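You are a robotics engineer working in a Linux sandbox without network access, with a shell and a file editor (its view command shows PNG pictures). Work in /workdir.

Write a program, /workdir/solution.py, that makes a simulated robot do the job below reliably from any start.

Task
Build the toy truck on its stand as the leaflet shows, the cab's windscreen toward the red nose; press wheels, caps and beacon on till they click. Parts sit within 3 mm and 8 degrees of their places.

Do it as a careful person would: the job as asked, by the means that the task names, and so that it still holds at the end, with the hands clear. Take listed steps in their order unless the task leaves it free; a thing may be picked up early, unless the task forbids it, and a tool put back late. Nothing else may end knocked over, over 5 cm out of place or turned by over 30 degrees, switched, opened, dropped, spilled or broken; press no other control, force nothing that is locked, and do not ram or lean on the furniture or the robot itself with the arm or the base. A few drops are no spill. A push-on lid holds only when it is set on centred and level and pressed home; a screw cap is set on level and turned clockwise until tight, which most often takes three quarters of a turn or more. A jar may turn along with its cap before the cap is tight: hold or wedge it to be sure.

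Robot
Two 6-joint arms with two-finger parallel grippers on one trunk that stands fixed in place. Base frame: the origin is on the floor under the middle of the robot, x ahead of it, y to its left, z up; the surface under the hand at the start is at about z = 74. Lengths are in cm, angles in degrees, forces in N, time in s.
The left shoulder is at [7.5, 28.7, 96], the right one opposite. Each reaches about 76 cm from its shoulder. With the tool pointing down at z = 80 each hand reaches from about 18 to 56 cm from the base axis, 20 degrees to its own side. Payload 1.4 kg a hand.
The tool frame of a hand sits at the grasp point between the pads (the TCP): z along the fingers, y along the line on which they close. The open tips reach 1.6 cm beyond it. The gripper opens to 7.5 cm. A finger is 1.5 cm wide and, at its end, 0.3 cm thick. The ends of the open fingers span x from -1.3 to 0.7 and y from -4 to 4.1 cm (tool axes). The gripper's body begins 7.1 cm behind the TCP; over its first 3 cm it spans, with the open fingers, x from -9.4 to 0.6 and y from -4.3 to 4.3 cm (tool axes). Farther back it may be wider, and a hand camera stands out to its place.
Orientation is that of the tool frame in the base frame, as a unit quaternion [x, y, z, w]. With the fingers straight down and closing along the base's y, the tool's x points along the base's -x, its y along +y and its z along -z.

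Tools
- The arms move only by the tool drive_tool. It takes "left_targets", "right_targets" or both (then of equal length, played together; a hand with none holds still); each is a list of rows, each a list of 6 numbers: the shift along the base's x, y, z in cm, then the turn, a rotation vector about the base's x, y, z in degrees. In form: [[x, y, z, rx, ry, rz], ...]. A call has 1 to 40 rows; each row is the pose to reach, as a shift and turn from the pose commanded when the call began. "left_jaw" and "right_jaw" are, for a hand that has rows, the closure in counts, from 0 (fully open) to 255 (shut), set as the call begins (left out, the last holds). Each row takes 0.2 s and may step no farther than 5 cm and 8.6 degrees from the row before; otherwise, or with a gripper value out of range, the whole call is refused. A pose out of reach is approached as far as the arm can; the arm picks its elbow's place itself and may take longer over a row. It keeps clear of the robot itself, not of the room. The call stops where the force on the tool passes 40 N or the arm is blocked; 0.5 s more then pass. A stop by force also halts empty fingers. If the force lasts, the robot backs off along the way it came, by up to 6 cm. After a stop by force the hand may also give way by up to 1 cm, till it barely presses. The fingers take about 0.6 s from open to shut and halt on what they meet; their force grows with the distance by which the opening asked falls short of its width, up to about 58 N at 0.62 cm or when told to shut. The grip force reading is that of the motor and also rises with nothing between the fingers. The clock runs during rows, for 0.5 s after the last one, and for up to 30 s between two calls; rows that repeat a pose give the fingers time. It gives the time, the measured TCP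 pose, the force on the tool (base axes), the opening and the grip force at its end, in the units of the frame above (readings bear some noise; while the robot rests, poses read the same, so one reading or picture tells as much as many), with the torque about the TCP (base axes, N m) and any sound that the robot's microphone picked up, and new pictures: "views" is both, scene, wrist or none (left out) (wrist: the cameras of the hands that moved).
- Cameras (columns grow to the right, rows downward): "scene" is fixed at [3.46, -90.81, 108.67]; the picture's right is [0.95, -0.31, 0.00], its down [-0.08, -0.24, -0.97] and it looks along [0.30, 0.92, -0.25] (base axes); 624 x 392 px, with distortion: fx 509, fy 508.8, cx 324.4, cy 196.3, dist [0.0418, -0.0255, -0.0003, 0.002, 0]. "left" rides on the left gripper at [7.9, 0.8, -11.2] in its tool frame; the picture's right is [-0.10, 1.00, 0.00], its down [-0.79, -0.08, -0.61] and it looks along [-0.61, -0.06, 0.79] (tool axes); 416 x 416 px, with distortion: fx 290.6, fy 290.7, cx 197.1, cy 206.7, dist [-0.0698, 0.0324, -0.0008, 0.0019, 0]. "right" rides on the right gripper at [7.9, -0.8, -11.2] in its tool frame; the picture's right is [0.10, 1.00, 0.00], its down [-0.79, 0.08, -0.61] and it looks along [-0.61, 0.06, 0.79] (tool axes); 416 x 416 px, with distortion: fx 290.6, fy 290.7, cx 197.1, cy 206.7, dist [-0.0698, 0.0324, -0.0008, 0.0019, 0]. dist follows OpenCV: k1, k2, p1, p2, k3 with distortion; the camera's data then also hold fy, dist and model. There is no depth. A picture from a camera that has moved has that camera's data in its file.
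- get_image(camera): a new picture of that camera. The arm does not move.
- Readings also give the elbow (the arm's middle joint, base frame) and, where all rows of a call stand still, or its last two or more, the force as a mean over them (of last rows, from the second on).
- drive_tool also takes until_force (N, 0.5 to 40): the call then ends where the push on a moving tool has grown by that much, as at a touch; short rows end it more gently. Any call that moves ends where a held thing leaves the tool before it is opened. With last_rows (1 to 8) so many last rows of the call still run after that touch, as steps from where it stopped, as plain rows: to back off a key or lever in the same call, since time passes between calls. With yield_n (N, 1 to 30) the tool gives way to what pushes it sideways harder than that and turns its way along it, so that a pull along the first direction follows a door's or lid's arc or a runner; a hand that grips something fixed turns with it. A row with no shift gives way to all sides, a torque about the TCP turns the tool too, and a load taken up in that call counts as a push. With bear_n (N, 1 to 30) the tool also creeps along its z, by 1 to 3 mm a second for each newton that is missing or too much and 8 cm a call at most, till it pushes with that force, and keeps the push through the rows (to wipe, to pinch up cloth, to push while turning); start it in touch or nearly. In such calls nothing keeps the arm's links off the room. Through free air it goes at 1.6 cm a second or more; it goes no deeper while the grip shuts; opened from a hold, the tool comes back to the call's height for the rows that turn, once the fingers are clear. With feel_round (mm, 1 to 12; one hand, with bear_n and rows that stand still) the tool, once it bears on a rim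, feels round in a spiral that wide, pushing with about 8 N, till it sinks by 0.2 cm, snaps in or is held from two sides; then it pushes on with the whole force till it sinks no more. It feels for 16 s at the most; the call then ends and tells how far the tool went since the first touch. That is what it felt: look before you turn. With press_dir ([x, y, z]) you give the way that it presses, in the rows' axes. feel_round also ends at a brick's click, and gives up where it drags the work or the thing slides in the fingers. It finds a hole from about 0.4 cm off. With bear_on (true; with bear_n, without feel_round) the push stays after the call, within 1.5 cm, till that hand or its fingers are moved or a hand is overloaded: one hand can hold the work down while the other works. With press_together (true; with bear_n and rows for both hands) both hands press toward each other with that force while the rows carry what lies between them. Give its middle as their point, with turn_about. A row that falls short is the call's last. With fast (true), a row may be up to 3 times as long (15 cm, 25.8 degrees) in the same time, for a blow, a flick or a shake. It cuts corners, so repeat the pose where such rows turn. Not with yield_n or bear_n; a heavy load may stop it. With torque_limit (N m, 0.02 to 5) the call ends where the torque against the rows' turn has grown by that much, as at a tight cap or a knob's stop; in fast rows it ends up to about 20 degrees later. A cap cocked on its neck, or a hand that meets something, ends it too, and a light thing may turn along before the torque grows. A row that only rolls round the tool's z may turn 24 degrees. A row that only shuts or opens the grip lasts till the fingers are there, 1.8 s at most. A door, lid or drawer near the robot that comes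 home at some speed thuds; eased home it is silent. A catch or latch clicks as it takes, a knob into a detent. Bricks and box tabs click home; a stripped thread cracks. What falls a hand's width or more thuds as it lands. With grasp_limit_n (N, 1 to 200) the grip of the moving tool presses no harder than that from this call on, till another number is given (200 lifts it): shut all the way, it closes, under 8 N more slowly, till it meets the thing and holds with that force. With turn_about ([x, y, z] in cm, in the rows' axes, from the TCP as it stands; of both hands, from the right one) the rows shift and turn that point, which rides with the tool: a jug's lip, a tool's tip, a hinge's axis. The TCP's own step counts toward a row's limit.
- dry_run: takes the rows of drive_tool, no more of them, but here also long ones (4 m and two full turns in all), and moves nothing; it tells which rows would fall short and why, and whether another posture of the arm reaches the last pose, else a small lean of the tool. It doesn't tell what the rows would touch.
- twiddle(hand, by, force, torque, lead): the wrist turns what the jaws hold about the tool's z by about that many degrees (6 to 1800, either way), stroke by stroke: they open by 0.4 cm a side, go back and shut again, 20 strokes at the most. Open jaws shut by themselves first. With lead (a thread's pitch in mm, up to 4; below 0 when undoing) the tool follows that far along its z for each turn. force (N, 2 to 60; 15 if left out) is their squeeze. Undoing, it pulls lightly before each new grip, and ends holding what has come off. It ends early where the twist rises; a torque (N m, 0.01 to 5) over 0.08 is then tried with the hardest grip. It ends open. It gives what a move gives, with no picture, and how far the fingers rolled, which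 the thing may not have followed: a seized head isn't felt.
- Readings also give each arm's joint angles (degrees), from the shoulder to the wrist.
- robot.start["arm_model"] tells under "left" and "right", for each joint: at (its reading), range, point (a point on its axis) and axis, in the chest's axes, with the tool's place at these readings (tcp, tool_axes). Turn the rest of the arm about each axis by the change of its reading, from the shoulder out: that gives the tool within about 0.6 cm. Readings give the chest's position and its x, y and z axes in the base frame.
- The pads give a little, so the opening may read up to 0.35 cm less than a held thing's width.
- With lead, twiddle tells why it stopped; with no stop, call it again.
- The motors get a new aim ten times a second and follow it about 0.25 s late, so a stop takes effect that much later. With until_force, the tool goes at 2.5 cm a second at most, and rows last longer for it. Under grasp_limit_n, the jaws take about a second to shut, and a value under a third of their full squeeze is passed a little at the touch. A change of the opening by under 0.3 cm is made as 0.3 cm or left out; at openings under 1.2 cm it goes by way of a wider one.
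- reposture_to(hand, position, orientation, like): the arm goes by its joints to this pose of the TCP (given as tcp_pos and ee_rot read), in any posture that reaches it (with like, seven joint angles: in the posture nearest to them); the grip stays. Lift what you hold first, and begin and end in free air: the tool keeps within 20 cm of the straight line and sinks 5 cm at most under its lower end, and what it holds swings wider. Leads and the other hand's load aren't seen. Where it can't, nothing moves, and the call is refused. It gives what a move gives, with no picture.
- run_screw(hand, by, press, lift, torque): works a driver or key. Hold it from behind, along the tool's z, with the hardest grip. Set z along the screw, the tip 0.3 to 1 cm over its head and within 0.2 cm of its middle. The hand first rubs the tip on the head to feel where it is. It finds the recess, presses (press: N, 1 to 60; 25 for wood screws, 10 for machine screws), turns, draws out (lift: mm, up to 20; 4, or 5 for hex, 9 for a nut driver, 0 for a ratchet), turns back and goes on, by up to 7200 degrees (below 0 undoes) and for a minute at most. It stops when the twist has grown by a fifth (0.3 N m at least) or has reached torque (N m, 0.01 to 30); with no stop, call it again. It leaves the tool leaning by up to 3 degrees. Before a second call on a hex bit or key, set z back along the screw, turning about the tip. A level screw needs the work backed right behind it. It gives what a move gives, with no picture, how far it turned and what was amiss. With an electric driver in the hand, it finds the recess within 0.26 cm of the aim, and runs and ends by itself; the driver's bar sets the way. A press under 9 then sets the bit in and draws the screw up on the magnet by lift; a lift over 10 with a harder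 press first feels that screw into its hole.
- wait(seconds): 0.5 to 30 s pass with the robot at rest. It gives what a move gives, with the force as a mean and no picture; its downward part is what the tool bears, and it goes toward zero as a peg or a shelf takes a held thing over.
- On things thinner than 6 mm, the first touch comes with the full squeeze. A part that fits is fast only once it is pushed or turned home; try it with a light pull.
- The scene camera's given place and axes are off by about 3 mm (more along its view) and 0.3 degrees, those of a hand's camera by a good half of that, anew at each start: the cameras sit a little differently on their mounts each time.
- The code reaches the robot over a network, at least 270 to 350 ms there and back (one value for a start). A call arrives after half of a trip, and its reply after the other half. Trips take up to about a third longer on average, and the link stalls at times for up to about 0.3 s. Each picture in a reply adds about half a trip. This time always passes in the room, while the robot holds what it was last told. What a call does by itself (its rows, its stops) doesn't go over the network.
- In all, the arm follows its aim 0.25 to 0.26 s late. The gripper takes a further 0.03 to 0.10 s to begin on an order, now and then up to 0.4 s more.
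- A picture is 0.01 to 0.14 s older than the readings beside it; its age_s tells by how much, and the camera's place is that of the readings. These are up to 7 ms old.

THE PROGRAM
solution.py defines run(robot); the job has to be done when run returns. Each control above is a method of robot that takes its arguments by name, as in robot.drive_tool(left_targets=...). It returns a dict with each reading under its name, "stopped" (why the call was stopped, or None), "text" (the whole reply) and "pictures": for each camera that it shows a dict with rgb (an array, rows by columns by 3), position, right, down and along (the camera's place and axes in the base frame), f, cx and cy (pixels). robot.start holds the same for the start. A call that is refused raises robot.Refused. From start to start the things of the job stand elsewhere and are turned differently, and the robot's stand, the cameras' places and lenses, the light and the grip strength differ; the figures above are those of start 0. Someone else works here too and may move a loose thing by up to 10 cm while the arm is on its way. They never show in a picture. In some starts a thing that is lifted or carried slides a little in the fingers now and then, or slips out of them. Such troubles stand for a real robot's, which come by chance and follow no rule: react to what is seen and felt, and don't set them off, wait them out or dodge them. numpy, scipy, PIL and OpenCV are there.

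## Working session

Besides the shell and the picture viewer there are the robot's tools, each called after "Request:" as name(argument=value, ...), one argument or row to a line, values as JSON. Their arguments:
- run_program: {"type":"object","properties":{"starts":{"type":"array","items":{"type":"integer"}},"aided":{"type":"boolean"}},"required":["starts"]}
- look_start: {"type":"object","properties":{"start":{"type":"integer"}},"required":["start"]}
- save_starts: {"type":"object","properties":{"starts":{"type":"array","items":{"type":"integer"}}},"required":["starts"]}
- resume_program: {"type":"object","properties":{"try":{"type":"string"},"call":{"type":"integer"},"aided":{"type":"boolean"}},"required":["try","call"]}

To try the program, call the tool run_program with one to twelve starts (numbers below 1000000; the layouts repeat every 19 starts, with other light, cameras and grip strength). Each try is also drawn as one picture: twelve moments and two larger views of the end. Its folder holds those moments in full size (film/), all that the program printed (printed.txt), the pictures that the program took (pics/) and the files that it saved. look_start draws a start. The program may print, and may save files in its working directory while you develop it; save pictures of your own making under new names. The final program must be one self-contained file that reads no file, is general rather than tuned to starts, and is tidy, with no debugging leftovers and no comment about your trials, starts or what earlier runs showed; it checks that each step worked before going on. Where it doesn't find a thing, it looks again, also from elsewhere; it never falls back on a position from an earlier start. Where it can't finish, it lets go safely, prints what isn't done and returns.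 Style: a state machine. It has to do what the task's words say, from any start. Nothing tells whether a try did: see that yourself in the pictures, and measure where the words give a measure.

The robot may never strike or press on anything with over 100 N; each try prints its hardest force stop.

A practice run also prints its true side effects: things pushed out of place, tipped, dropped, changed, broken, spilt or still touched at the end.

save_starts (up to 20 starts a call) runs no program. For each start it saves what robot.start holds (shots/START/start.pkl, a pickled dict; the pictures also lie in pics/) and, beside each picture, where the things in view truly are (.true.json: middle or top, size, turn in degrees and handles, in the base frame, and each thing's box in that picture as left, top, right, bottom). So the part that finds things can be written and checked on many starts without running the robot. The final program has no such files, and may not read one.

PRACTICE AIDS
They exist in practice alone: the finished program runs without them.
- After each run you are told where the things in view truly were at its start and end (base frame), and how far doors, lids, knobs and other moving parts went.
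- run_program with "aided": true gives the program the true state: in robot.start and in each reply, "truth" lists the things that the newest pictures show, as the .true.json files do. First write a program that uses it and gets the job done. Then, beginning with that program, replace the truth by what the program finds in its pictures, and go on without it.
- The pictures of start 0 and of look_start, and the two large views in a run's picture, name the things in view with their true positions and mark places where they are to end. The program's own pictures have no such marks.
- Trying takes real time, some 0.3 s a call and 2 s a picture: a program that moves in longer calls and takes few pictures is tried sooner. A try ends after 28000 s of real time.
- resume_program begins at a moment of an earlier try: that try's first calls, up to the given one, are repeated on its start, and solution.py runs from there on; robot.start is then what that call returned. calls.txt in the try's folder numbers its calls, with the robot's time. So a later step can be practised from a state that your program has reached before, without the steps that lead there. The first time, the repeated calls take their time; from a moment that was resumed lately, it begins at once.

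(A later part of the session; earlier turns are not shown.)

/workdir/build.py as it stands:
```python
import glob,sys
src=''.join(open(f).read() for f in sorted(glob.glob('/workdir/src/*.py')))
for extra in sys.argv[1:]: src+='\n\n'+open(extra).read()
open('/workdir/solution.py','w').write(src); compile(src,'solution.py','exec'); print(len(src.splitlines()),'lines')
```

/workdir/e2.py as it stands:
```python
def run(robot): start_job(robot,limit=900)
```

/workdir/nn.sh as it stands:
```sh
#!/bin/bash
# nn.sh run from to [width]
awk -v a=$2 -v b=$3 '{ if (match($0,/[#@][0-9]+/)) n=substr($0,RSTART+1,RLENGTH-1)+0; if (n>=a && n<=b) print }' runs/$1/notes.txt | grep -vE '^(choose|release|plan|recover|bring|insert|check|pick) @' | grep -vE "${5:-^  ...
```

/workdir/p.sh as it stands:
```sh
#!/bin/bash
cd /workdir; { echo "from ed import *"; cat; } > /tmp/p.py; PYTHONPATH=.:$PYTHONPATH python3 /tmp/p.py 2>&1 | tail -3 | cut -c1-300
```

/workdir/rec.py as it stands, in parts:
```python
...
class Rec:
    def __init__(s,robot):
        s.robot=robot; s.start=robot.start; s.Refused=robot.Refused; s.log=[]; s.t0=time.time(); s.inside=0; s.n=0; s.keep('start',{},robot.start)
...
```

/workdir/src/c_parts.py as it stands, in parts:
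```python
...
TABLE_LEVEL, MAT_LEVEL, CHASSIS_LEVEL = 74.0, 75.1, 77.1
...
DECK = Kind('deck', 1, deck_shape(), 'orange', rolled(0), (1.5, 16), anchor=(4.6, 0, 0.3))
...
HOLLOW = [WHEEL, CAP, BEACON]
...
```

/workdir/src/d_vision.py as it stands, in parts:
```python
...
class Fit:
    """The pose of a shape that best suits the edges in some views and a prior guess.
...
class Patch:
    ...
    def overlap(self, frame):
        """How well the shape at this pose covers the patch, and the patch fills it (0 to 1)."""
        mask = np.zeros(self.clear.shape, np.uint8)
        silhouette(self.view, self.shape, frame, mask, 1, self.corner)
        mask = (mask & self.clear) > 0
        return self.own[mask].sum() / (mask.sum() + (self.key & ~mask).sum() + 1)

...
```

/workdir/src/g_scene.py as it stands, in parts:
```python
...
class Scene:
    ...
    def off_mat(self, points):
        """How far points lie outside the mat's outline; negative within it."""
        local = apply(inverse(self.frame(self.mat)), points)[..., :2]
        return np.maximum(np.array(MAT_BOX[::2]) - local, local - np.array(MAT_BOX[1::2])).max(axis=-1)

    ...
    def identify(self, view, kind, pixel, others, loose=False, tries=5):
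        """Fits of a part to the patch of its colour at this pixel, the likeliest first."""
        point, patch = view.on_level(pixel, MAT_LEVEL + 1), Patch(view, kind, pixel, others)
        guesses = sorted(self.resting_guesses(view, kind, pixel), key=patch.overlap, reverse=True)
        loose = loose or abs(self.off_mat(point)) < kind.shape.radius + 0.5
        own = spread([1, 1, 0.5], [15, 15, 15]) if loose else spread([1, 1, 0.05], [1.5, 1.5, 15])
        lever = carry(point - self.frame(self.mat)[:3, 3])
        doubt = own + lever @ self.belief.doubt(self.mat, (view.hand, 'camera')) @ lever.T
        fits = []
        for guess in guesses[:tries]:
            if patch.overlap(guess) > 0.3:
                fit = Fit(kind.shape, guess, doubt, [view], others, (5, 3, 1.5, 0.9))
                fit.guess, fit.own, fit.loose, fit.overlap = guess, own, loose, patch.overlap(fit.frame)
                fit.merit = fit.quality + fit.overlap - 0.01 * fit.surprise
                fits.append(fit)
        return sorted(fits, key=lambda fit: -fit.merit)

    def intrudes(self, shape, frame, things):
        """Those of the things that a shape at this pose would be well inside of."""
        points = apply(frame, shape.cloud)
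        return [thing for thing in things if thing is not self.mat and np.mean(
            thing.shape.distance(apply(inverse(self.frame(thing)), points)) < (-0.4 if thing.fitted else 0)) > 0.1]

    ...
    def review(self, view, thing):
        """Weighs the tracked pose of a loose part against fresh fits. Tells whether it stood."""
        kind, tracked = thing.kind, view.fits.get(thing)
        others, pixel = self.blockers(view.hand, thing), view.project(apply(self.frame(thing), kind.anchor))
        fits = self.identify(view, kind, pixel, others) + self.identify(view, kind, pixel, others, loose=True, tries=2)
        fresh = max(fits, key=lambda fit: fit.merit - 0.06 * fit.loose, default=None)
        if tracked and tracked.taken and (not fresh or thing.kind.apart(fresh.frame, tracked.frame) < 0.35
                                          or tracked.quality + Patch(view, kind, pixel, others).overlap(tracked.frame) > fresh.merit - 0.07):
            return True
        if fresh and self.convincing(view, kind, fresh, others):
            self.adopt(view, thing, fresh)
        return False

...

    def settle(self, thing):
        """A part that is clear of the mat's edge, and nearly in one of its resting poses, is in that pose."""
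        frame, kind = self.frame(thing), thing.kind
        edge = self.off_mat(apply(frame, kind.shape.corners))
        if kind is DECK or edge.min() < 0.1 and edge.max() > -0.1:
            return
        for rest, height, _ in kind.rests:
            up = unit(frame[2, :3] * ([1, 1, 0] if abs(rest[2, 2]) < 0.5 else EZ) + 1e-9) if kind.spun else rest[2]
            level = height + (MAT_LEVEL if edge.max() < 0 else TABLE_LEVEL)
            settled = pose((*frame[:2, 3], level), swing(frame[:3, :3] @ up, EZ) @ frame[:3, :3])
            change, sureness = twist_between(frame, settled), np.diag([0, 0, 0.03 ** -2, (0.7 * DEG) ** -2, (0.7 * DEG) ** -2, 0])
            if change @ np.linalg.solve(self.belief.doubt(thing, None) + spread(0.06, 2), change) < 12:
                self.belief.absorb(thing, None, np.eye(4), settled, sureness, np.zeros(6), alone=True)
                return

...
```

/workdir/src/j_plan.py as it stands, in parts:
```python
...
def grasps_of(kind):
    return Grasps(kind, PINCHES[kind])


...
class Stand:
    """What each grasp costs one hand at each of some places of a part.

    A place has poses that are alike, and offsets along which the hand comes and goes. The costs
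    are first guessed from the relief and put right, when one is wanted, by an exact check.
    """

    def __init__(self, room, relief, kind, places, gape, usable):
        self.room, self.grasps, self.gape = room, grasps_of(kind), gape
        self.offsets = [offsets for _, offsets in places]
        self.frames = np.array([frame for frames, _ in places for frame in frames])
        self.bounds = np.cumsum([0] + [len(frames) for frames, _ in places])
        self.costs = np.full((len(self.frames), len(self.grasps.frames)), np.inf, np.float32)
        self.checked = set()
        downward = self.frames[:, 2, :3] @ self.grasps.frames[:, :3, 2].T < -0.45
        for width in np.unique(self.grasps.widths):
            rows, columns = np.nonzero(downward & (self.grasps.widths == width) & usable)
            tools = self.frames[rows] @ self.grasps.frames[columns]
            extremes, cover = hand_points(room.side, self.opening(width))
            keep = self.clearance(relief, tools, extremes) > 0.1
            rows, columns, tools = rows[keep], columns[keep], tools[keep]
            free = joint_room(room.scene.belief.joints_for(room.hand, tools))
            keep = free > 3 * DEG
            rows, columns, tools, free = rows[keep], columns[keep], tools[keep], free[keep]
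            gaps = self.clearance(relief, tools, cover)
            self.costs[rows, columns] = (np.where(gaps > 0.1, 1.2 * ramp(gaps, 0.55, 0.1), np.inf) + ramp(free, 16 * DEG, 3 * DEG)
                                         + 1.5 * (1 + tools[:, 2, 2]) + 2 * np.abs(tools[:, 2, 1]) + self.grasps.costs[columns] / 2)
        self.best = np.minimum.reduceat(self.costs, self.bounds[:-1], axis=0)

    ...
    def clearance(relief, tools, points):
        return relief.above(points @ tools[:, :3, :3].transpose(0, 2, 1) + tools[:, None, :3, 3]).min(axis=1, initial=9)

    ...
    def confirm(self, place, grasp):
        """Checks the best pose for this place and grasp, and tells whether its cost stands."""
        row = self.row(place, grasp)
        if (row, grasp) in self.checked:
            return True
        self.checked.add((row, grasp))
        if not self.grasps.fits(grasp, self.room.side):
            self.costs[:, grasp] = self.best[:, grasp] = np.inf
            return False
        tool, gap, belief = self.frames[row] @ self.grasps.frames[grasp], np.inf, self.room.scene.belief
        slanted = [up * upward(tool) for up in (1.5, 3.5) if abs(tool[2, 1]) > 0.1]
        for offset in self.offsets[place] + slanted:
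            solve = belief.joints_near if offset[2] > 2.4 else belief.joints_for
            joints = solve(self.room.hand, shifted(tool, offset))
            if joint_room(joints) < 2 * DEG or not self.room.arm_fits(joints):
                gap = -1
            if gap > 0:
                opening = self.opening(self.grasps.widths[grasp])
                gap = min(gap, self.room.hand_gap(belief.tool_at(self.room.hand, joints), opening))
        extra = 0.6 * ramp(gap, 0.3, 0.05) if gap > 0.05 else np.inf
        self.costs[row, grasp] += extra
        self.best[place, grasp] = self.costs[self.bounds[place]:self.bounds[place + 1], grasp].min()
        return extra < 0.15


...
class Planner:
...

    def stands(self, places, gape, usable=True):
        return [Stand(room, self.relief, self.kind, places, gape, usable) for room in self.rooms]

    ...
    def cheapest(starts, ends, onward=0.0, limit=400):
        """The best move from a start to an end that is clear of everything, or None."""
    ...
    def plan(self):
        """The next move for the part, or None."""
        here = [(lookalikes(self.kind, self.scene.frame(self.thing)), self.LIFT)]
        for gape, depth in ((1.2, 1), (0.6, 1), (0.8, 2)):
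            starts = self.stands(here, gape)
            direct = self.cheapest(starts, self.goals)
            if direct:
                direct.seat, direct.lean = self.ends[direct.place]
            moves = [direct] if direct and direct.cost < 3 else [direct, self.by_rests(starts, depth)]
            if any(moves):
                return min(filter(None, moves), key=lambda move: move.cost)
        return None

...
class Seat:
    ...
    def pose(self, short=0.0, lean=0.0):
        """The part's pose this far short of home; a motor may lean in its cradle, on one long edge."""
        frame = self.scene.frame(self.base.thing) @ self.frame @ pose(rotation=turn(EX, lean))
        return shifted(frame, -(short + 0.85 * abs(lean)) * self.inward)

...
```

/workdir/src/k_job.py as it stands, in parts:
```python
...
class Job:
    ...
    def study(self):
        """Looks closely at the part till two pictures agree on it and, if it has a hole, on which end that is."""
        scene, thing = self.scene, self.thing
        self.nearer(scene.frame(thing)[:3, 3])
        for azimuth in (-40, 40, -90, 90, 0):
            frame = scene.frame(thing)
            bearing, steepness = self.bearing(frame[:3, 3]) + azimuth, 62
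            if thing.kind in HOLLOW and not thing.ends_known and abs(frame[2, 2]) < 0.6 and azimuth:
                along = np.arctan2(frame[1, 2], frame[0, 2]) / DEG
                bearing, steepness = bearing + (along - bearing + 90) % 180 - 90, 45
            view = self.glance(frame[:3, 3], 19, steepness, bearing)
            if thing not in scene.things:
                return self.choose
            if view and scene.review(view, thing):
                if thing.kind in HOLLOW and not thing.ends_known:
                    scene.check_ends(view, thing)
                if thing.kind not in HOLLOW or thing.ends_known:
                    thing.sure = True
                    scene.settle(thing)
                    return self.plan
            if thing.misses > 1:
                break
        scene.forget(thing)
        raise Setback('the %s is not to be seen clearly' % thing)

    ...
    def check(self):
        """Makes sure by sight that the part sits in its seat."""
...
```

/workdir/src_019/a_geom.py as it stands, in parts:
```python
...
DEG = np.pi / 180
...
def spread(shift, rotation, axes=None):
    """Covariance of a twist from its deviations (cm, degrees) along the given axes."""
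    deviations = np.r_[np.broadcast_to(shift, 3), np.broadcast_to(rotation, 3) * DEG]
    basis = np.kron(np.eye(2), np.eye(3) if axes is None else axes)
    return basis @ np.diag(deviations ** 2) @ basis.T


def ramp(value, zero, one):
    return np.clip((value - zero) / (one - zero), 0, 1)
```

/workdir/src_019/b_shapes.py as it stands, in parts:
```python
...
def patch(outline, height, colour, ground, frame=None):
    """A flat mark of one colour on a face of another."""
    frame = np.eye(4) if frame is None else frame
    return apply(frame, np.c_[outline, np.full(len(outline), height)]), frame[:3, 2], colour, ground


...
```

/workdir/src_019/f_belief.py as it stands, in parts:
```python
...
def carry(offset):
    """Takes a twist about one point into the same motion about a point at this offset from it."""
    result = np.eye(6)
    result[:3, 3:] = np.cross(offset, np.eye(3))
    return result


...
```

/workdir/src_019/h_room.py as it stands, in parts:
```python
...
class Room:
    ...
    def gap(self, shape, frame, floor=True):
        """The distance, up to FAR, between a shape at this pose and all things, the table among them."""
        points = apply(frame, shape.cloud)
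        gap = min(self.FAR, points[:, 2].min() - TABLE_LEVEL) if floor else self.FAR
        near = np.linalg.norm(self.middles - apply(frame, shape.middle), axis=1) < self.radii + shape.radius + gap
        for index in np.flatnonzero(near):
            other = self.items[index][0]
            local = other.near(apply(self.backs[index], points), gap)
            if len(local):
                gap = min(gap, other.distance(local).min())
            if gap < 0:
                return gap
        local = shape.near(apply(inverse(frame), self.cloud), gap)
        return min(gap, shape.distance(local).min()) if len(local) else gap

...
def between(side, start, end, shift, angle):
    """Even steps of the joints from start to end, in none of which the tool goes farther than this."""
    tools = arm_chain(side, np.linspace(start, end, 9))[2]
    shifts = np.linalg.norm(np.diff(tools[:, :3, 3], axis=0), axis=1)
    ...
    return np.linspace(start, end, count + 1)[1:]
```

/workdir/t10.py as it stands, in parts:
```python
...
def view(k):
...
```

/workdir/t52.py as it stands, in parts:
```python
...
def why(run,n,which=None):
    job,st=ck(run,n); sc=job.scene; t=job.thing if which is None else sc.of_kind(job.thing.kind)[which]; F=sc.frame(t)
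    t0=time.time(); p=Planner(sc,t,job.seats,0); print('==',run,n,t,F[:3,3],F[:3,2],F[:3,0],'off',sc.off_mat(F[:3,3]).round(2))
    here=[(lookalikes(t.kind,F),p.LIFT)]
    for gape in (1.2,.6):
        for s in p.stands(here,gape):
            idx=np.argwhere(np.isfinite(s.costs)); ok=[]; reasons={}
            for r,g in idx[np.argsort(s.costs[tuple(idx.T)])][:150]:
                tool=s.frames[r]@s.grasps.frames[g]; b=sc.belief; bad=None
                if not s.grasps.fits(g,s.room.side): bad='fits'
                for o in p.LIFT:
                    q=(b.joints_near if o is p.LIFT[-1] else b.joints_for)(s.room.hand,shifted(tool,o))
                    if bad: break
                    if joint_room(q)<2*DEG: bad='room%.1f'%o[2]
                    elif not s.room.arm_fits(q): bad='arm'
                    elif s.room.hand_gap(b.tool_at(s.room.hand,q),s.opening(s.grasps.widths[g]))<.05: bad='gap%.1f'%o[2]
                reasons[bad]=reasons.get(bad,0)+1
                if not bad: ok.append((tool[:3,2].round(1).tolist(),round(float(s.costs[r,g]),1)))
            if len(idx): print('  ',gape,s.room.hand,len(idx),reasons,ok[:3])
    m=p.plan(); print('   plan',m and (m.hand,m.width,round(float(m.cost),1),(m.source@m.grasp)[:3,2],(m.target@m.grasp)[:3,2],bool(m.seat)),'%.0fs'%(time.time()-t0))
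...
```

View /workdir/v/b.png

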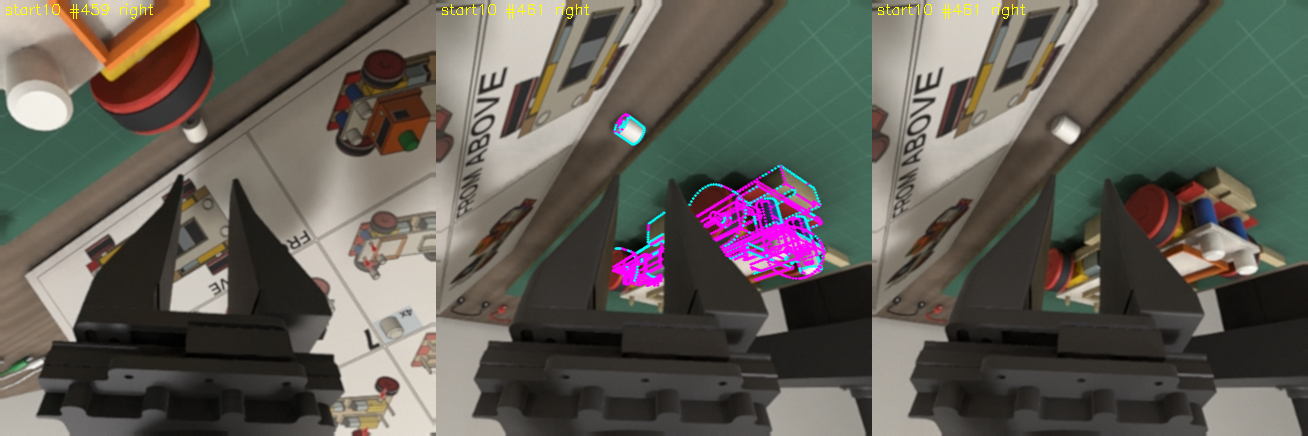

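```bash
cd /workdir; export OMP_NUM_THREADS=1 OPENBLAS_NUM_THREADS=1; ./p.sh <<'E'
sub('j_plan','''    def __init__(self, room, relief, kind, places, gape, usable):
        self.room, self.grasps, self.gape = room, grasps_of(kind), gape''','''    def __init__(self, room, relief, kind, places, gape, usable, brush):
        self.room, self.grasps, self.gape, self.brush = room, grasps_of(kind), gape, brush''')
sub('j_plan','''    are first guessed from the relief and put right, when one is wanted, by an exact check.''','''    are first guessed from the relief and put right, when one is wanted, by an exact check. The fingers
    open by gape more than the part is wide, and may come nearer to other things than usual by brush.''')
sub('j_plan','keep = self.clearance(relief, tools, extremes) > 0.1','keep = self.clearance(relief, tools, extremes) > 0.1 - 6 * brush')
sub('j_plan','''(np.where(gaps > 0.1, 1.2 * ramp(gaps, 0.55, 0.1), np.inf) + ramp(free, 16 * DEG, 3 * DEG)
''','''(np.where(gaps > 0.1 - 6 * brush, 1.2 * ramp(gaps, 0.55, 0.1), np.inf)
                                         + ramp(free, 16 * DEG, 3 * DEG)
''')
sub('j_plan','''            if gap > 0:
                opening''','''            if gap > -self.brush:
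                opening''')
sub('j_plan','''extra = 0.6 * ramp(gap, 0.3, 0.05) if gap > 0.05 else np.inf''','''extra = 0.6 * ramp(gap, 0.3, 0.05) + 3 * ramp(gap, 0.05, -0.1) if gap > 0.05 - self.brush else np.inf''')
sub('j_plan','''    def stands(self, places, gape, usable=True):
        return [Stand(room, self.relief, self.kind, places, gape, usable) for room in self.rooms]''','''    def stands(self, places, gape, usable=True, brush=0.0):
        return [Stand(room, self.relief, self.kind, places, gape, usable, brush) for room in self.rooms]''')
sub('j_plan','''        for gape, depth in ((1.2, 1), (0.6, 1), (0.8, 2)):
            starts = self.stands(here, gape)
            direct = self.cheapest(starts, self.goals)
''','''        for gape, depth, brush in ((1.2, 1, 0), (0.6, 1, 0), (0.8, 2, 0), (0.5, 1, 0.15), (0.5, 2, 0.15)):
            starts = self.stands(here, gape, brush=brush)
            direct = self.cheapest(starts, self.goals) if self.thing.ends_known or self.kind not in HOLLOW else None
''')
sub('h_room','''            if gap < 0:
                return gap
''','''            if gap < -0.2:
                return gap
''')
sub('k_job','''        for azimuth in (-40, 40, -90, 90, 0):
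            frame = scene.frame(thing)''','''        agreed = 0
        for azimuth in (-40, 40, -90, 90, 0):
            frame = scene.frame(thing)''')
sub('k_job','''            if view and scene.review(view, thing):
''','''            if view and scene.review(view, thing):
                agreed += 1
''')
sub('k_job','''                if thing.kind not in HOLLOW or thing.ends_known:
''','''                if thing.kind not in HOLLOW or thing.ends_known or agreed > 2:
''')
between('g_scene','        loose = loose or abs(','    def intrudes(','''        at_edge = abs(self.off_mat(point)) < kind.shape.radius + 0.5
        lever = carry(point - self.frame(self.mat)[:3, 3])
        doubt = lever @ self.belief.doubt(self.mat, (view.hand, 'camera')) @ lever.T
        fits = []
        for guess, tilt in product(guesses[:tries], (15,) if loose else (1.5, 15) if at_edge else (1.5,)):
            if patch.overlap(guess) > 0.3:
                own = spread([1, 1, 0.5 if loose or at_edge else 0.05], [tilt, tilt, 15])
                fit = Fit(kind.shape, guess, own + doubt, [view], others, (5, 3, 1.5, 0.9))
                fit.guess, fit.own, fit.overlap = guess, own, patch.overlap(fit.frame)
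                fit.merit = fit.quality + fit.overlap - 0.01 * fit.surprise - 0.005 * tilt
                fits.append(fit)
        return sorted(fits, key=lambda fit: -fit.merit)

''')
sub('g_scene','key=lambda fit: fit.merit - 0.06 * fit.loose, default','key=lambda fit: fit.merit, default')
sub('g_scene','''"""Fits of a part to the patch of its colour at this pixel, the likeliest first."""''','''"""Fits of a part to the patch of its colour at this pixel, the likeliest first; a loose one may lean."""''')
between('g_scene','    def settle(self','        for rest, height, _ in kind.rests:','''    def settle(self, thing):
        """A part that is nearly in one of its resting poses is in that pose."""
        frame, kind = self.frame(thing), thing.kind
        if kind is DECK:
            return
''')
sub('g_scene','(MAT_LEVEL if edge.max() < 0 else TABLE_LEVEL)','(MAT_LEVEL if self.off_mat(frame[:3, 3]) < 0 else TABLE_LEVEL)')
E
sed -n '/^class Shape/,$p' src/b_shapes.py | grep -n "def near" -A12; sed -n '/^class Shape/,$p' src/b_shapes.py | grep -n "def distance" -A8
python3 build.py rec.py e2.py; sed -i 's/^    t0=time.time(); p=Planner/    sc.settle(t); F=sc.frame(t); t0=time.time(); p=Planner/' t52.py; (python3 t52.py 019_4:398 019_4:398:2 | cut -c1-250) & (python3 t52.py 019_10:461 019_10:467 019_13:90| cut -c1-250 > /tmp/o2) ; wait; cat /tmp/o2
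```

```text
74:    def near(self, points, margin):
75-        """Those of the points that lie within a margin of the shape's bounding box."""
76-        return points[(np.abs(points - self.middle) < self.half + margin).all(axis=1)]
67:    def distances(self, points):
68-        """A lower bound of each point's distance from each solid, negative inside it."""
69-        return np.maximum.reduceat(points @ self.planes[:, :3].T + self.planes[:, 3], self.first_plane, axis=1)
70-
71:    def distance(self, points):
72-        return self.distances(points).min(axis=1)
73-
74-    def near(self, points, margin):
75-        """Those of the points that lie within a margin of the shape's bounding box."""
76-        return points[(np.abs(points - self.middle) < self.half + margin).all(axis=1)]
2994 lines
== 019_start4 398 cap [ 22.06 -31.35  74.64] [ 1.   -0.01  0.  ] [-0.01 -1.    0.  ] off 1.37
   1.2 right 6 {'arm': 4, None: 1, 'gap0.0': 1} [([-0.3, 0.0, -1.0], 1.8)]
   0.6 right 6 {'arm': 4, None: 1, 'gap0.0': 1} [([-0.3, 0.0, -1.0], 1.8)]
   plan ('right', np.float64(1.3), 8.7, array([-0.26,  0.  , -0.97]), array([ 0.09,  0.24, -0.97]), False) 2s
== 019_start4 398 cap [ 22.65 -19.    74.68] [ 0.94 -0.19  0.26] [ 0.21  0.98 -0.04] off 0.84
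   plan None 4s
== 019_start10 461 cap [ 54.8  -14.51  74.63] [ 0.99 -0.14  0.  ] [-0.14 -0.99  0.05] off 1.52
   0.6 right 48 {'gap0.0': 48} []
   plan ('right', np.float64(1.4), 8.3, array([ 0.02,  0.17, -0.98]), array([ 0.13, -0.11, -0.98]), False) 7s
== 019_start10 467 cap [ 54.79 -14.53  74.63] [-0.99  0.14  0.  ] [-0.14 -0.99  0.05] off 1.52
   plan ('right', np.float64(1.4), 8.2, array([ 0.02,  0.17, -0.98]), array([ 0.17,  0.  , -0.98]), False) 6s
== 019_start13 90 motor [60.65 34.15 74.92] [-0.01 -0.    1.  ] [-0.04  1.    0.  ] off 2.27
   plan ('left', np.float64(6.3), 3.7, array([ 0.71,  0.03, -0.7 ]), array([ 0.  ,  0.5 , -0.87]), False) 3s
```

```bash
cd /workdir; export OMP_NUM_THREADS=1 OPENBLAS_NUM_THREADS=1; ./p.sh <<'E'
sub('g_scene','''            if change @ np.linalg.solve(self.belief.doubt(thing, None) + spread(0.06, 2), change) < 12:
''','''            if change @ np.linalg.solve(self.belief.doubt(thing, None) + spread(0.06, 7 / kind.shape.radius), change) < 12:
''')
E
python3 build.py rec.py e2.py; nproc; (python3 t52.py 019_4:398:2 | cut -c1-250) & (python3 dry.py bad 1 0 1 2 3 4 5 6 > /tmp/o2) & (python3 dry.py bad 1 7 8 9 10 11 12 > /tmp/o3) & (python3 dry.py bad 1 13 14 15 16 17 18 > /tmp/o4) ; wait; cat /tmp/o2 /tmp/o3 /tmp/o4 | cut -c1-330
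```

```text
2994 lines
1
== 019_start4 398 cap [ 22.61 -18.98  74.64] [ 1.   -0.07  0.02] [ 0.07  1.   -0.05] off 0.88
   1.2 right 2 {None: 2} [([-0.1, 0.0, -1.0], 1.6), ([-0.2, 0.0, -1.0], 1.8)]
   0.6 right 2 {None: 1, 'gap0.0': 1} [([-0.1, 0.0, -1.0], 1.6)]
   plan ('right', np.float64(1.3), 8.1, array([-0.07,  0.  , -1.  ]), array([ 0.03,  0.08, -1.  ]), False) 4s
== start 0 seed 1 [43.  -3.5] cpu 68 moves 31 calls 451 rows 4241 bad 0
== start 1 seed 1 [ 48.  -13.5] cpu 76 moves 29 calls 428 rows 3961 bad 0
!slow plan 29
== start 2 seed 1 [38.  -8.5] cpu 45 moves 27 calls 407 rows 3643 bad 0
== start 3 seed 1 [38.   1.5] cpu 52 moves 29 calls 427 rows 3914 bad 0
== start 4 seed 1 [43.  -8.5] cpu 50 moves 28 calls 422 rows 3872 bad 0
== start 5 seed 1 [53.   1.5] cpu 80 moves 34 calls 487 rows 4770 bad 0
!slow plan 21
== start 6 seed 1 [53.   6.5] cpu 55 moves 35 calls 497 rows 4793 bad 0
== start 7 seed 1 [38.   1.5] cpu 72 moves 30 calls 437 rows 4016 bad 0
!slow plan 15
== start 8 seed 1 [48.  -3.5] cpu 47 moves 28 calls 411 rows 3834 bad 0
== start 9 seed 1 [58.   6.5] cpu 93 moves 35 calls 491 rows 4822 bad 0
!slow plan 22
== start 10 seed 1 [43.  -8.5] cpu 63 moves 29 calls 438 rows 4082 bad 0
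== start 11 seed 1 [53.   6.5] cpu 51 moves 33 calls 474 rows 4500 bad 0
== start 12 seed 1 [48.  -3.5] cpu 63 moves 29 calls 422 rows 3942 bad 0
!slow plan 19
== start 13 seed 1 [48.   6.5] cpu 58 moves 31 calls 451 rows 4200 bad 0
== start 14 seed 1 [48.  -8.5] cpu 51 moves 28 calls 418 rows 3924 bad 0
== start 15 seed 1 [48.  -8.5] cpu 100 moves 30 calls 444 rows 4308 bad 0
!slow plan 19 !slow plan 35
== start 16 seed 1 [53.   1.5] cpu 57 moves 32 calls 465 rows 4604 bad 0
== start 17 seed 1 [53.  -3.5] cpu 65 moves 32 calls 463 rows 4522 bad 0
!slow plan 14
== start 18 seed 1 [43.  -8.5] cpu 52 moves 28 calls 423 rows 4067 bad 0
```

```bash
cd /workdir; export OMP_NUM_THREADS=1 OPENBLAS_NUM_THREADS=1; grep -n "move spacer\|SETBACK" runs/019_start7/notes.txt | cut -c1-170 | tail -12; echo; grep "SETBACK" runs/019_start11/notes.txt | cut -c1-120 | head -40; grep -c "move " runs/019_start11/notes.txt
```

```text
609:  SETBACK @422 insert: the spacer does not line up with its place
619:  SETBACK @429 study: the spacer is not to be seen clearly
644:  move spacer left w 1.3 cost 6.6 z [-0. -0. -1.] [ 0. -0. -1.] from [43.8 32.3 75.7] to [35.8 31.6 75.8] rest
659:  move spacer left w 1.3 cost 3.8 z [ 0.72 -0.24 -0.65] [ 0.57  0.3  -0.76] from [35.4 31.2 75.7] to [36.2 10.3 80.9] seat
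679:  SETBACK @472 insert: the spacer does not line up with its place
690:  move spacer left w 1.3 cost 2.1 z [ 0.67 -0.17 -0.72] [-0.32 -0.75 -0.58] from [35.1 32.2 76.4] to [36.2 10.3 81. ] seat
737:  SETBACK @516 insert: the spacer does not line up with its place
748:  move spacer left w 1.3 cost 4.0 z [ 0.69 -0.31 -0.65] [ 0.48  0.43 -0.76] from [34.8 31.6 75.7] to [35.6 10.1 80.9] seat
791:  SETBACK @556 insert: the spacer does not line up with its place
802:  move spacer left w 1.3 cost 3.4 z [ 0.69 -0.33 -0.64] [ 0.54  0.35 -0.76] from [34.8 31.4 75.7] to [36.2 10.3 80.9] seat
820:  SETBACK @578 insert: the spacer does not line up with its place
829:  move spacer left w 1.3 cost 5.1 z [-0.45  0.21 -0.87] [ 0.71  0.41 -0.57] from [34.6 31.2 75.6] to [35.8 27.2 76.3] rest

  SETBACK @329 insert: the wheel does not go in
  SETBACK @342 insert: the left hand cannot reach that far
  SETBACK @576 study: the cap is not to be seen clearly
  SETBACK @746 study: the cap is not to be seen clearly
  SETBACK @843 pick: the fingers missed the cab
  SETBACK @846 study: the cab is not to be seen clearly
87
```

```bash
cd /workdir; grep -E "move |^search|SETBACK" runs/019_start11/notes.txt | sed -E 's/ +/ /g; s/\[ /[/g' | awk '{print}' | cut -c1-150 | sed -n '1,90p' | awk 'NR<=40 || NR%6==0'
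```

```text
 move motor left w 6.3 cost 3.6 z [0.72 0.06 -0.69] [0. 0.5 -0.87] from [60.3 24.6 76. ] to [42.1 27.3 76.5] rest
 move motor left w 1.86 cost 0.9 z [-0.27 -0.12 -0.96] [0. -0.26 -0.97] from [42. 27.4 76.2] to [55.9 10.8 78.2] seat
 move motor left w 6.3 cost 4.1 z [0.63 0.18 -0.76] [0.2 -0.54 -0.82] from [46. 35.1 76. ] to [39.1 33.3 76.5] rest
 move motor left w 1.86 cost 1.4 z [-0.25 -0.05 -0.97] [0. -0.26 -0.97] from [39.1 33.1 76.2] to [50.6 2.4 78.2] seat
 move motor left w 6.3 cost 10.5 z [0.11 -0.01 -0.99] [0. 0.09 -1. ] from [54. 24.5 76. ] to [45.1 28.9 76.1] rest
 move motor left w 6.3 cost 3.0 z [-0. -0.48 -0.88] [0.7 -0.12 -0.71] from [44.9 28.6 76. ] to [49.6 28.9 76.5] rest
 move motor left w 1.86 cost 0.4 z [0. -0.09 -1. ] [0. -0.09 -1. ] from [49.6 28.8 76.2] to [50.6 10.7 78.2] seat
 move motor left w 2.2 cost 6.2 z [0.05 -0.07 -1. ] [-0. 0. -1.] from [49.5 43.6 75.3] to [42.1 31.9 76.1] rest
 move motor left w 6.3 cost 4.2 z [-0.16 -0.45 -0.88] [0.7 -0.12 -0.71] from [41.8 32. 76. ] to [45. 36.4 76.5] rest
 move motor left w 1.86 cost 1.6 z [0.1 0.35 -0.93] [0.01 -0.35 -0.94] from [45.2 36.3 76.2] to [56. 2.5 78.2] seat
 move wheel left w 4.2 cost 3.3 z [-0.2 -0.01 -0.98] [0.26 -0.72 -0.64] from [32.9 27.5 75.7] to [39.1 31.8 77.3] rest
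 move wheel left w 4.2 cost 0.7 z [0.03 -0.08 -1. ] [0.09 -0.26 -0.96] from [38.7 31.8 77.2] to [48.3 12.8 78.3] seat
 move wheel left w 4.2 cost 3.7 z [0.27 -0.49 -0.83] [0.28 -0.77 -0.57] from [35.2 40.4 75.9] to [37.6 31.8 77.3] rest
 move wheel left w 4.2 cost 1.1 z [0.08 -0.24 -0.97] [0.26 -0. -0.97] from [37.6 32.1 77.2] to [48.3 0.4 78.2] seat
 move wheel left w 4.2 cost 6.1 z [0.56 -0.51 -0.65] [0. -0.64 -0.77] from [52.2 35.4 75.9] to [48.1 28.9 77.3] rest
 move wheel left w 4.2 cost 2.7 z [0.01 0.33 -0.94] [0.35 0. -0.94] from [47.7 28.8 77.2] to [58.2 12.9 78.2] seat
 move wheel left w 4.2 cost 8.9 z [0.09 -0.76 -0.65] [-0.22 -0.6 -0.77] from [47.4 21.4 75.9] to [40.7 21.3 77.3] rest
 move wheel left w 4.2 cost 5.6 z [0.14 0.39 -0.91] [0.45 -0.24 -0.86] from [40.4 21.4 77.2] to [58.3 0.3 78.2] seat
 SETBACK @329 insert: the wheel does not go in
 move wheel left w 4.2 cost 5.6 z [0.09 0.25 -0.96] [0.33 -0.48 -0.81] from [40.2 21.5 77.2] to [58.1 0.3 78.4] seat
 SETBACK @342 insert: the left hand cannot reach that far
 move wheel left w 4.2 cost 5.9 z [0.13 0.41 -0.9 ] [0.44 -0.24 -0.87] from [40.2 21.4 77.2] to [58.1 0.3 78.2] seat
 move spacer left w 1.3 cost 0.0 z [-0. -0. -1.] [0. 0. -1.] from [38.5 -8.8 76.2] to [51.3 15. 81. ] seat
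 move spacer right w 1.3 cost 0.5 z [0.22 -0.37 -0.91] [0.35 -0.25 -0.9 ] from [47.5 -21.7 76.3] to [51.4 -1.9 80.9] seat
 move spacer left w 1.3 cost 0.3 z [0.1 0.13 -0.99] [0.11 0.14 -0.98] from [35. -6. 76.2] to [55.2 15. 81. ] seat
 move spacer right w 1.3 cost 1.5 z [0.06 0.64 -0.77] [0.52 -0.38 -0.77] from [40.9 -19.4 76.2] to [55.2 -1.8 80.9] seat
 move deck left w 5.6 cost 1.4 z [-0.01 -0.43 -0.91] [0. -0.42 -0.91] from [39.2 6.5 76.5] to [53.3 6.6 79.9] seat
 move cap left w 1.3 cost 2.6 z [0.15 -0.02 -0.99] [0.17 0.07 -0.98] from [32.8 4.3 74.7] to [51.4 15. 80.7] seat
 move cap right w 1.3 cost 1.7 z [-0. 0.08 -1. ] [0.09 -0.04 -1. ] from [41.9 -28.6 74.7] to [51.3 -1.8 80.7] seat
search @496 cap right
search @501 cap left
 move cap right w 1.3 cost 3.8 z [0.1 0.8 -0.59] [-0.07 0.64 -0.77] from [47. -27.3 75.7] to [55.1 -1.8 80.7] seat
 move cap right w 1.3 cost 6.3 z [-0.17 0.19 -0.97] [0. -0. -1.] from [47.1 -27.3 75.6] to [45.5 -20.6 75.8] rest
 move cap right w 1.3 cost 6.2 z [-0.17 0.19 -0.97] [0. -0. -1.] from [47. -27.3 75.6] to [45.5 -20.6 75.8] rest
 move cap right w 1.3 cost 6.4 z [-0.16 0.2 -0.97] [0. -0. -1.] from [47.1 -27.3 75.6] to [45.5 -20.6 75.8] rest
 move cap right w 1.3 cost 5.9 z [0.44 0.66 -0.61] [0.45 -0.45 -0.77] from [47.1 -27.3 75.6] to [37.9 -7.2 75.9] rest
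 move cap right w 1.3 cost 5.8 z [0.44 0.66 -0.61] [0.45 -0.45 -0.77] from [47.1 -27.3 75.6] to [37.9 -7.2 75.9] rest
 move cap right w 1.3 cost 5.8 z [0.43 0.66 -0.61] [0.45 -0.45 -0.77] from [47.1 -27.3 75.7] to [37.9 -7.2 75.9] rest
 move cap right w 1.3 cost 6.0 z [0.45 0.66 -0.61] [0.45 -0.45 -0.77] from [47.1 -27.3 75.6] to [37.9 -7.2 75.9] rest
 move cap right w 1.3 cost 5.9 z [0.45 0.66 -0.61] [0.45 -0.45 -0.77] from [47.1 -27.3 75.6] to [37.9 -7.2 75.9] rest
 move cap right w 1.3 cost 5.9 z [0.44 0.65 -0.63] [0.45 -0.45 -0.77] from [47.1 -27.2 75.6] to [37.9 -7.2 75.9] rest
 move cap right w 1.3 cost 4.0 z [0.46 0.69 -0.56] [-0.05 0.58 -0.81] from [47.2 -27.2 75.6] to [54.3 -2. 80.4] seat
 move cap right w 1.3 cost 4.3 z [0.49 0.68 -0.54] [-0.04 0.58 -0.81] from [47.2 -27.2 75.6] to [54.3 -2. 80.4] seat
 move cap right w 1.3 cost 6.1 z [0.42 0.64 -0.65] [0.45 -0.45 -0.77] from [47.3 -27.2 75.6] to [38. -7.1 75.9] rest
 move cap right w 1.3 cost 3.8 z [0.44 0.65 -0.63] [-0.07 0.64 -0.77] from [47.2 -27.2 75.7] to [54.8 -2.2 80.7] seat
 move cap right w 1.3 cost 5.9 z [0.42 0.64 -0.64] [0.45 -0.45 -0.77] from [47.2 -27.2 75.7] to [38. -7.1 75.9] rest
 move cap right w 1.3 cost 6.1 z [0.44 0.64 -0.63] [0.45 -0.45 -0.77] from [47.3 -27.2 75.6] to [38. -7.1 75.9] rest
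 move cap right w 1.3 cost 4.0 z [0.45 0.66 -0.6 ] [-0.02 0.64 -0.77] from [47.3 -27.1 75.5] to [55. -2. 80.7] seat
 move cap right w 1.3 cost 3.6 z [0.11 0.43 -0.9 ] [0.37 -0.23 -0.9 ] from [47.3 -27.2 75.8] to [55. -2. 80.7] seat
```

```bash
cd /workdir; ./nn.sh 019_start11 496 522 150 'zzz' | head -50; python3 show.py 019_start11 4 0.8 - +503 +505 +507 +508 +509 +510 +511 +512
```

```text
 #496 r cha:36,79/47/0 sta:58,79/58/1 dec:59,89/114/1 mot:51,65/18/0 mot:65,75/28/0 mot:53,68/11/1 mot:37,65/20/5 whe:55,70/31/0 whe:76,96/18/0 whe:69
 I sits cap #496 off [-0. 0. 0.] ang 0.0 F [-0. 0. -0.] w 1.85 
search @496 cap right
 #499 l 
 #500 l 
 #501 l 
search @501 cap left
 #503 r cab:85,99/42/0 bea:81,90/43/0
 #504 r cab:53,75/51/3 bea:86,97/42/0
study @504 cap right
 #505 r cab:90,100/11/1 bea:70,87/43/0
 #506 r sta:51,69/9/1 cab:44,82/61/2 bea:77,94/51/0 cap:72,82/33/5
 move cap right w 1.3 cost 3.8 z [0.1 0.8 -0.59] [-0.07 0.64 -0.77] from [47. -27.3 75.7] to [55.1 -1.8 80.7] seat
 #507 r cha:42,69/55/2 sta:46,87/7/0 dec:51,72/55/5 mot:9,24/0/0! mot:11,84/1/0! whe:4,20/0/0! whe:34,74/11/2 cap:24,48/11/2! cab:47,83/51/4 bea:61,86
study @507 cap right
 #508 r cap:14,33/7/1! cab:63,86/13/1 bea:74,86/22/0 cap:12,24/4/1!
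 #509 r cap:26,36/11/1! cab:62,97/56/1 bea:91,100/43/1 cap:26,34/12/1! cap:6,8/1/0!
 #510 r cab:80,92/14/1 bea:76,90/47/0 cap:23,47/13/5!
 #511 r cha:4,20/0/0! whe:0,5/0/0! spa:0,0/0/0! cab:61,83/58/1 bea:87,99/45/0 cap:60,76/28/4 cap:22,35/10/1! cap:3,7/0/0!
 move cap right w 1.3 cost 6.3 z [-0.17 0.19 -0.97] [0. -0. -1.] from [47.1 -27.3 75.6] to [45.5 -20.6 75.8] rest
 #512 r cap:23,36/10/0! cab:69,88/9/1 bea:96,100/16/0 cap:53,62/24/0 cap:6,20/1/0!
study @512 cap right
 #513 r cap:18,34/7/1! cab:56,86/13/1 bea:80,92/27/0 cap:15,21/5/1! cap:57,71/18/0
 #514 r cap:47,66/21/0 cab:56,98/49/1 bea:94,100/39/0 cap:27,37/12/0! cap:7,10/1/0!
 move cap right w 1.3 cost 6.2 z [-0.17 0.19 -0.97] [0. -0. -1.] from [47. -27.3 75.6] to [45.5 -20.6 75.8] rest
 #515 r cap:22,35/9/0! bea:95,100/12/0 cap:53,64/24/0 cap:7,20/1/0!
study @515 cap right
 #516 r cap:16,31/6/1! cab:73,92/15/1 bea:79,91/22/0 cap:14,23/5/1! cap:56,71/18/0
 #517 r cap:47,66/22/0 cab:70,98/62/1 bea:95,100/41/0 cap:28,41/13/0! cap:5,11/1/0!
 #518 r cab:77,91/13/1 bea:70,89/44/0 cap:24,50/14/5!
 #519 r cha:6,20/1/0! whe:0,5/0/0! spa:0,6/0/0! cab:55,85/51/2 bea:88,100/42/0 cap:64,77/29/4 cap:23,37/10/0! cap:3,8/0/0!
 move cap right w 1.3 cost 6.4 z [-0.16 0.2 -0.97] [0. -0. -1.] from [47.1 -27.3 75.6] to [45.5 -20.6 75.8] rest
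 #520 r cap:24,32/10/0! bea:94,100/14/0 cap:54,63/25/0 cap:4,17/1/0!
study @520 cap right
 #521 r cap:17,35/6/1! cab:70,92/16/1 bea:77,88/22/0 cap:16,27/5/1! cap:68,74/16/0
 #522 r cap:45,62/21/1 cab:68,99/60/1 bea:95,100/41/0 cap:29,43/13/0! cap:5,10/1/0!
```

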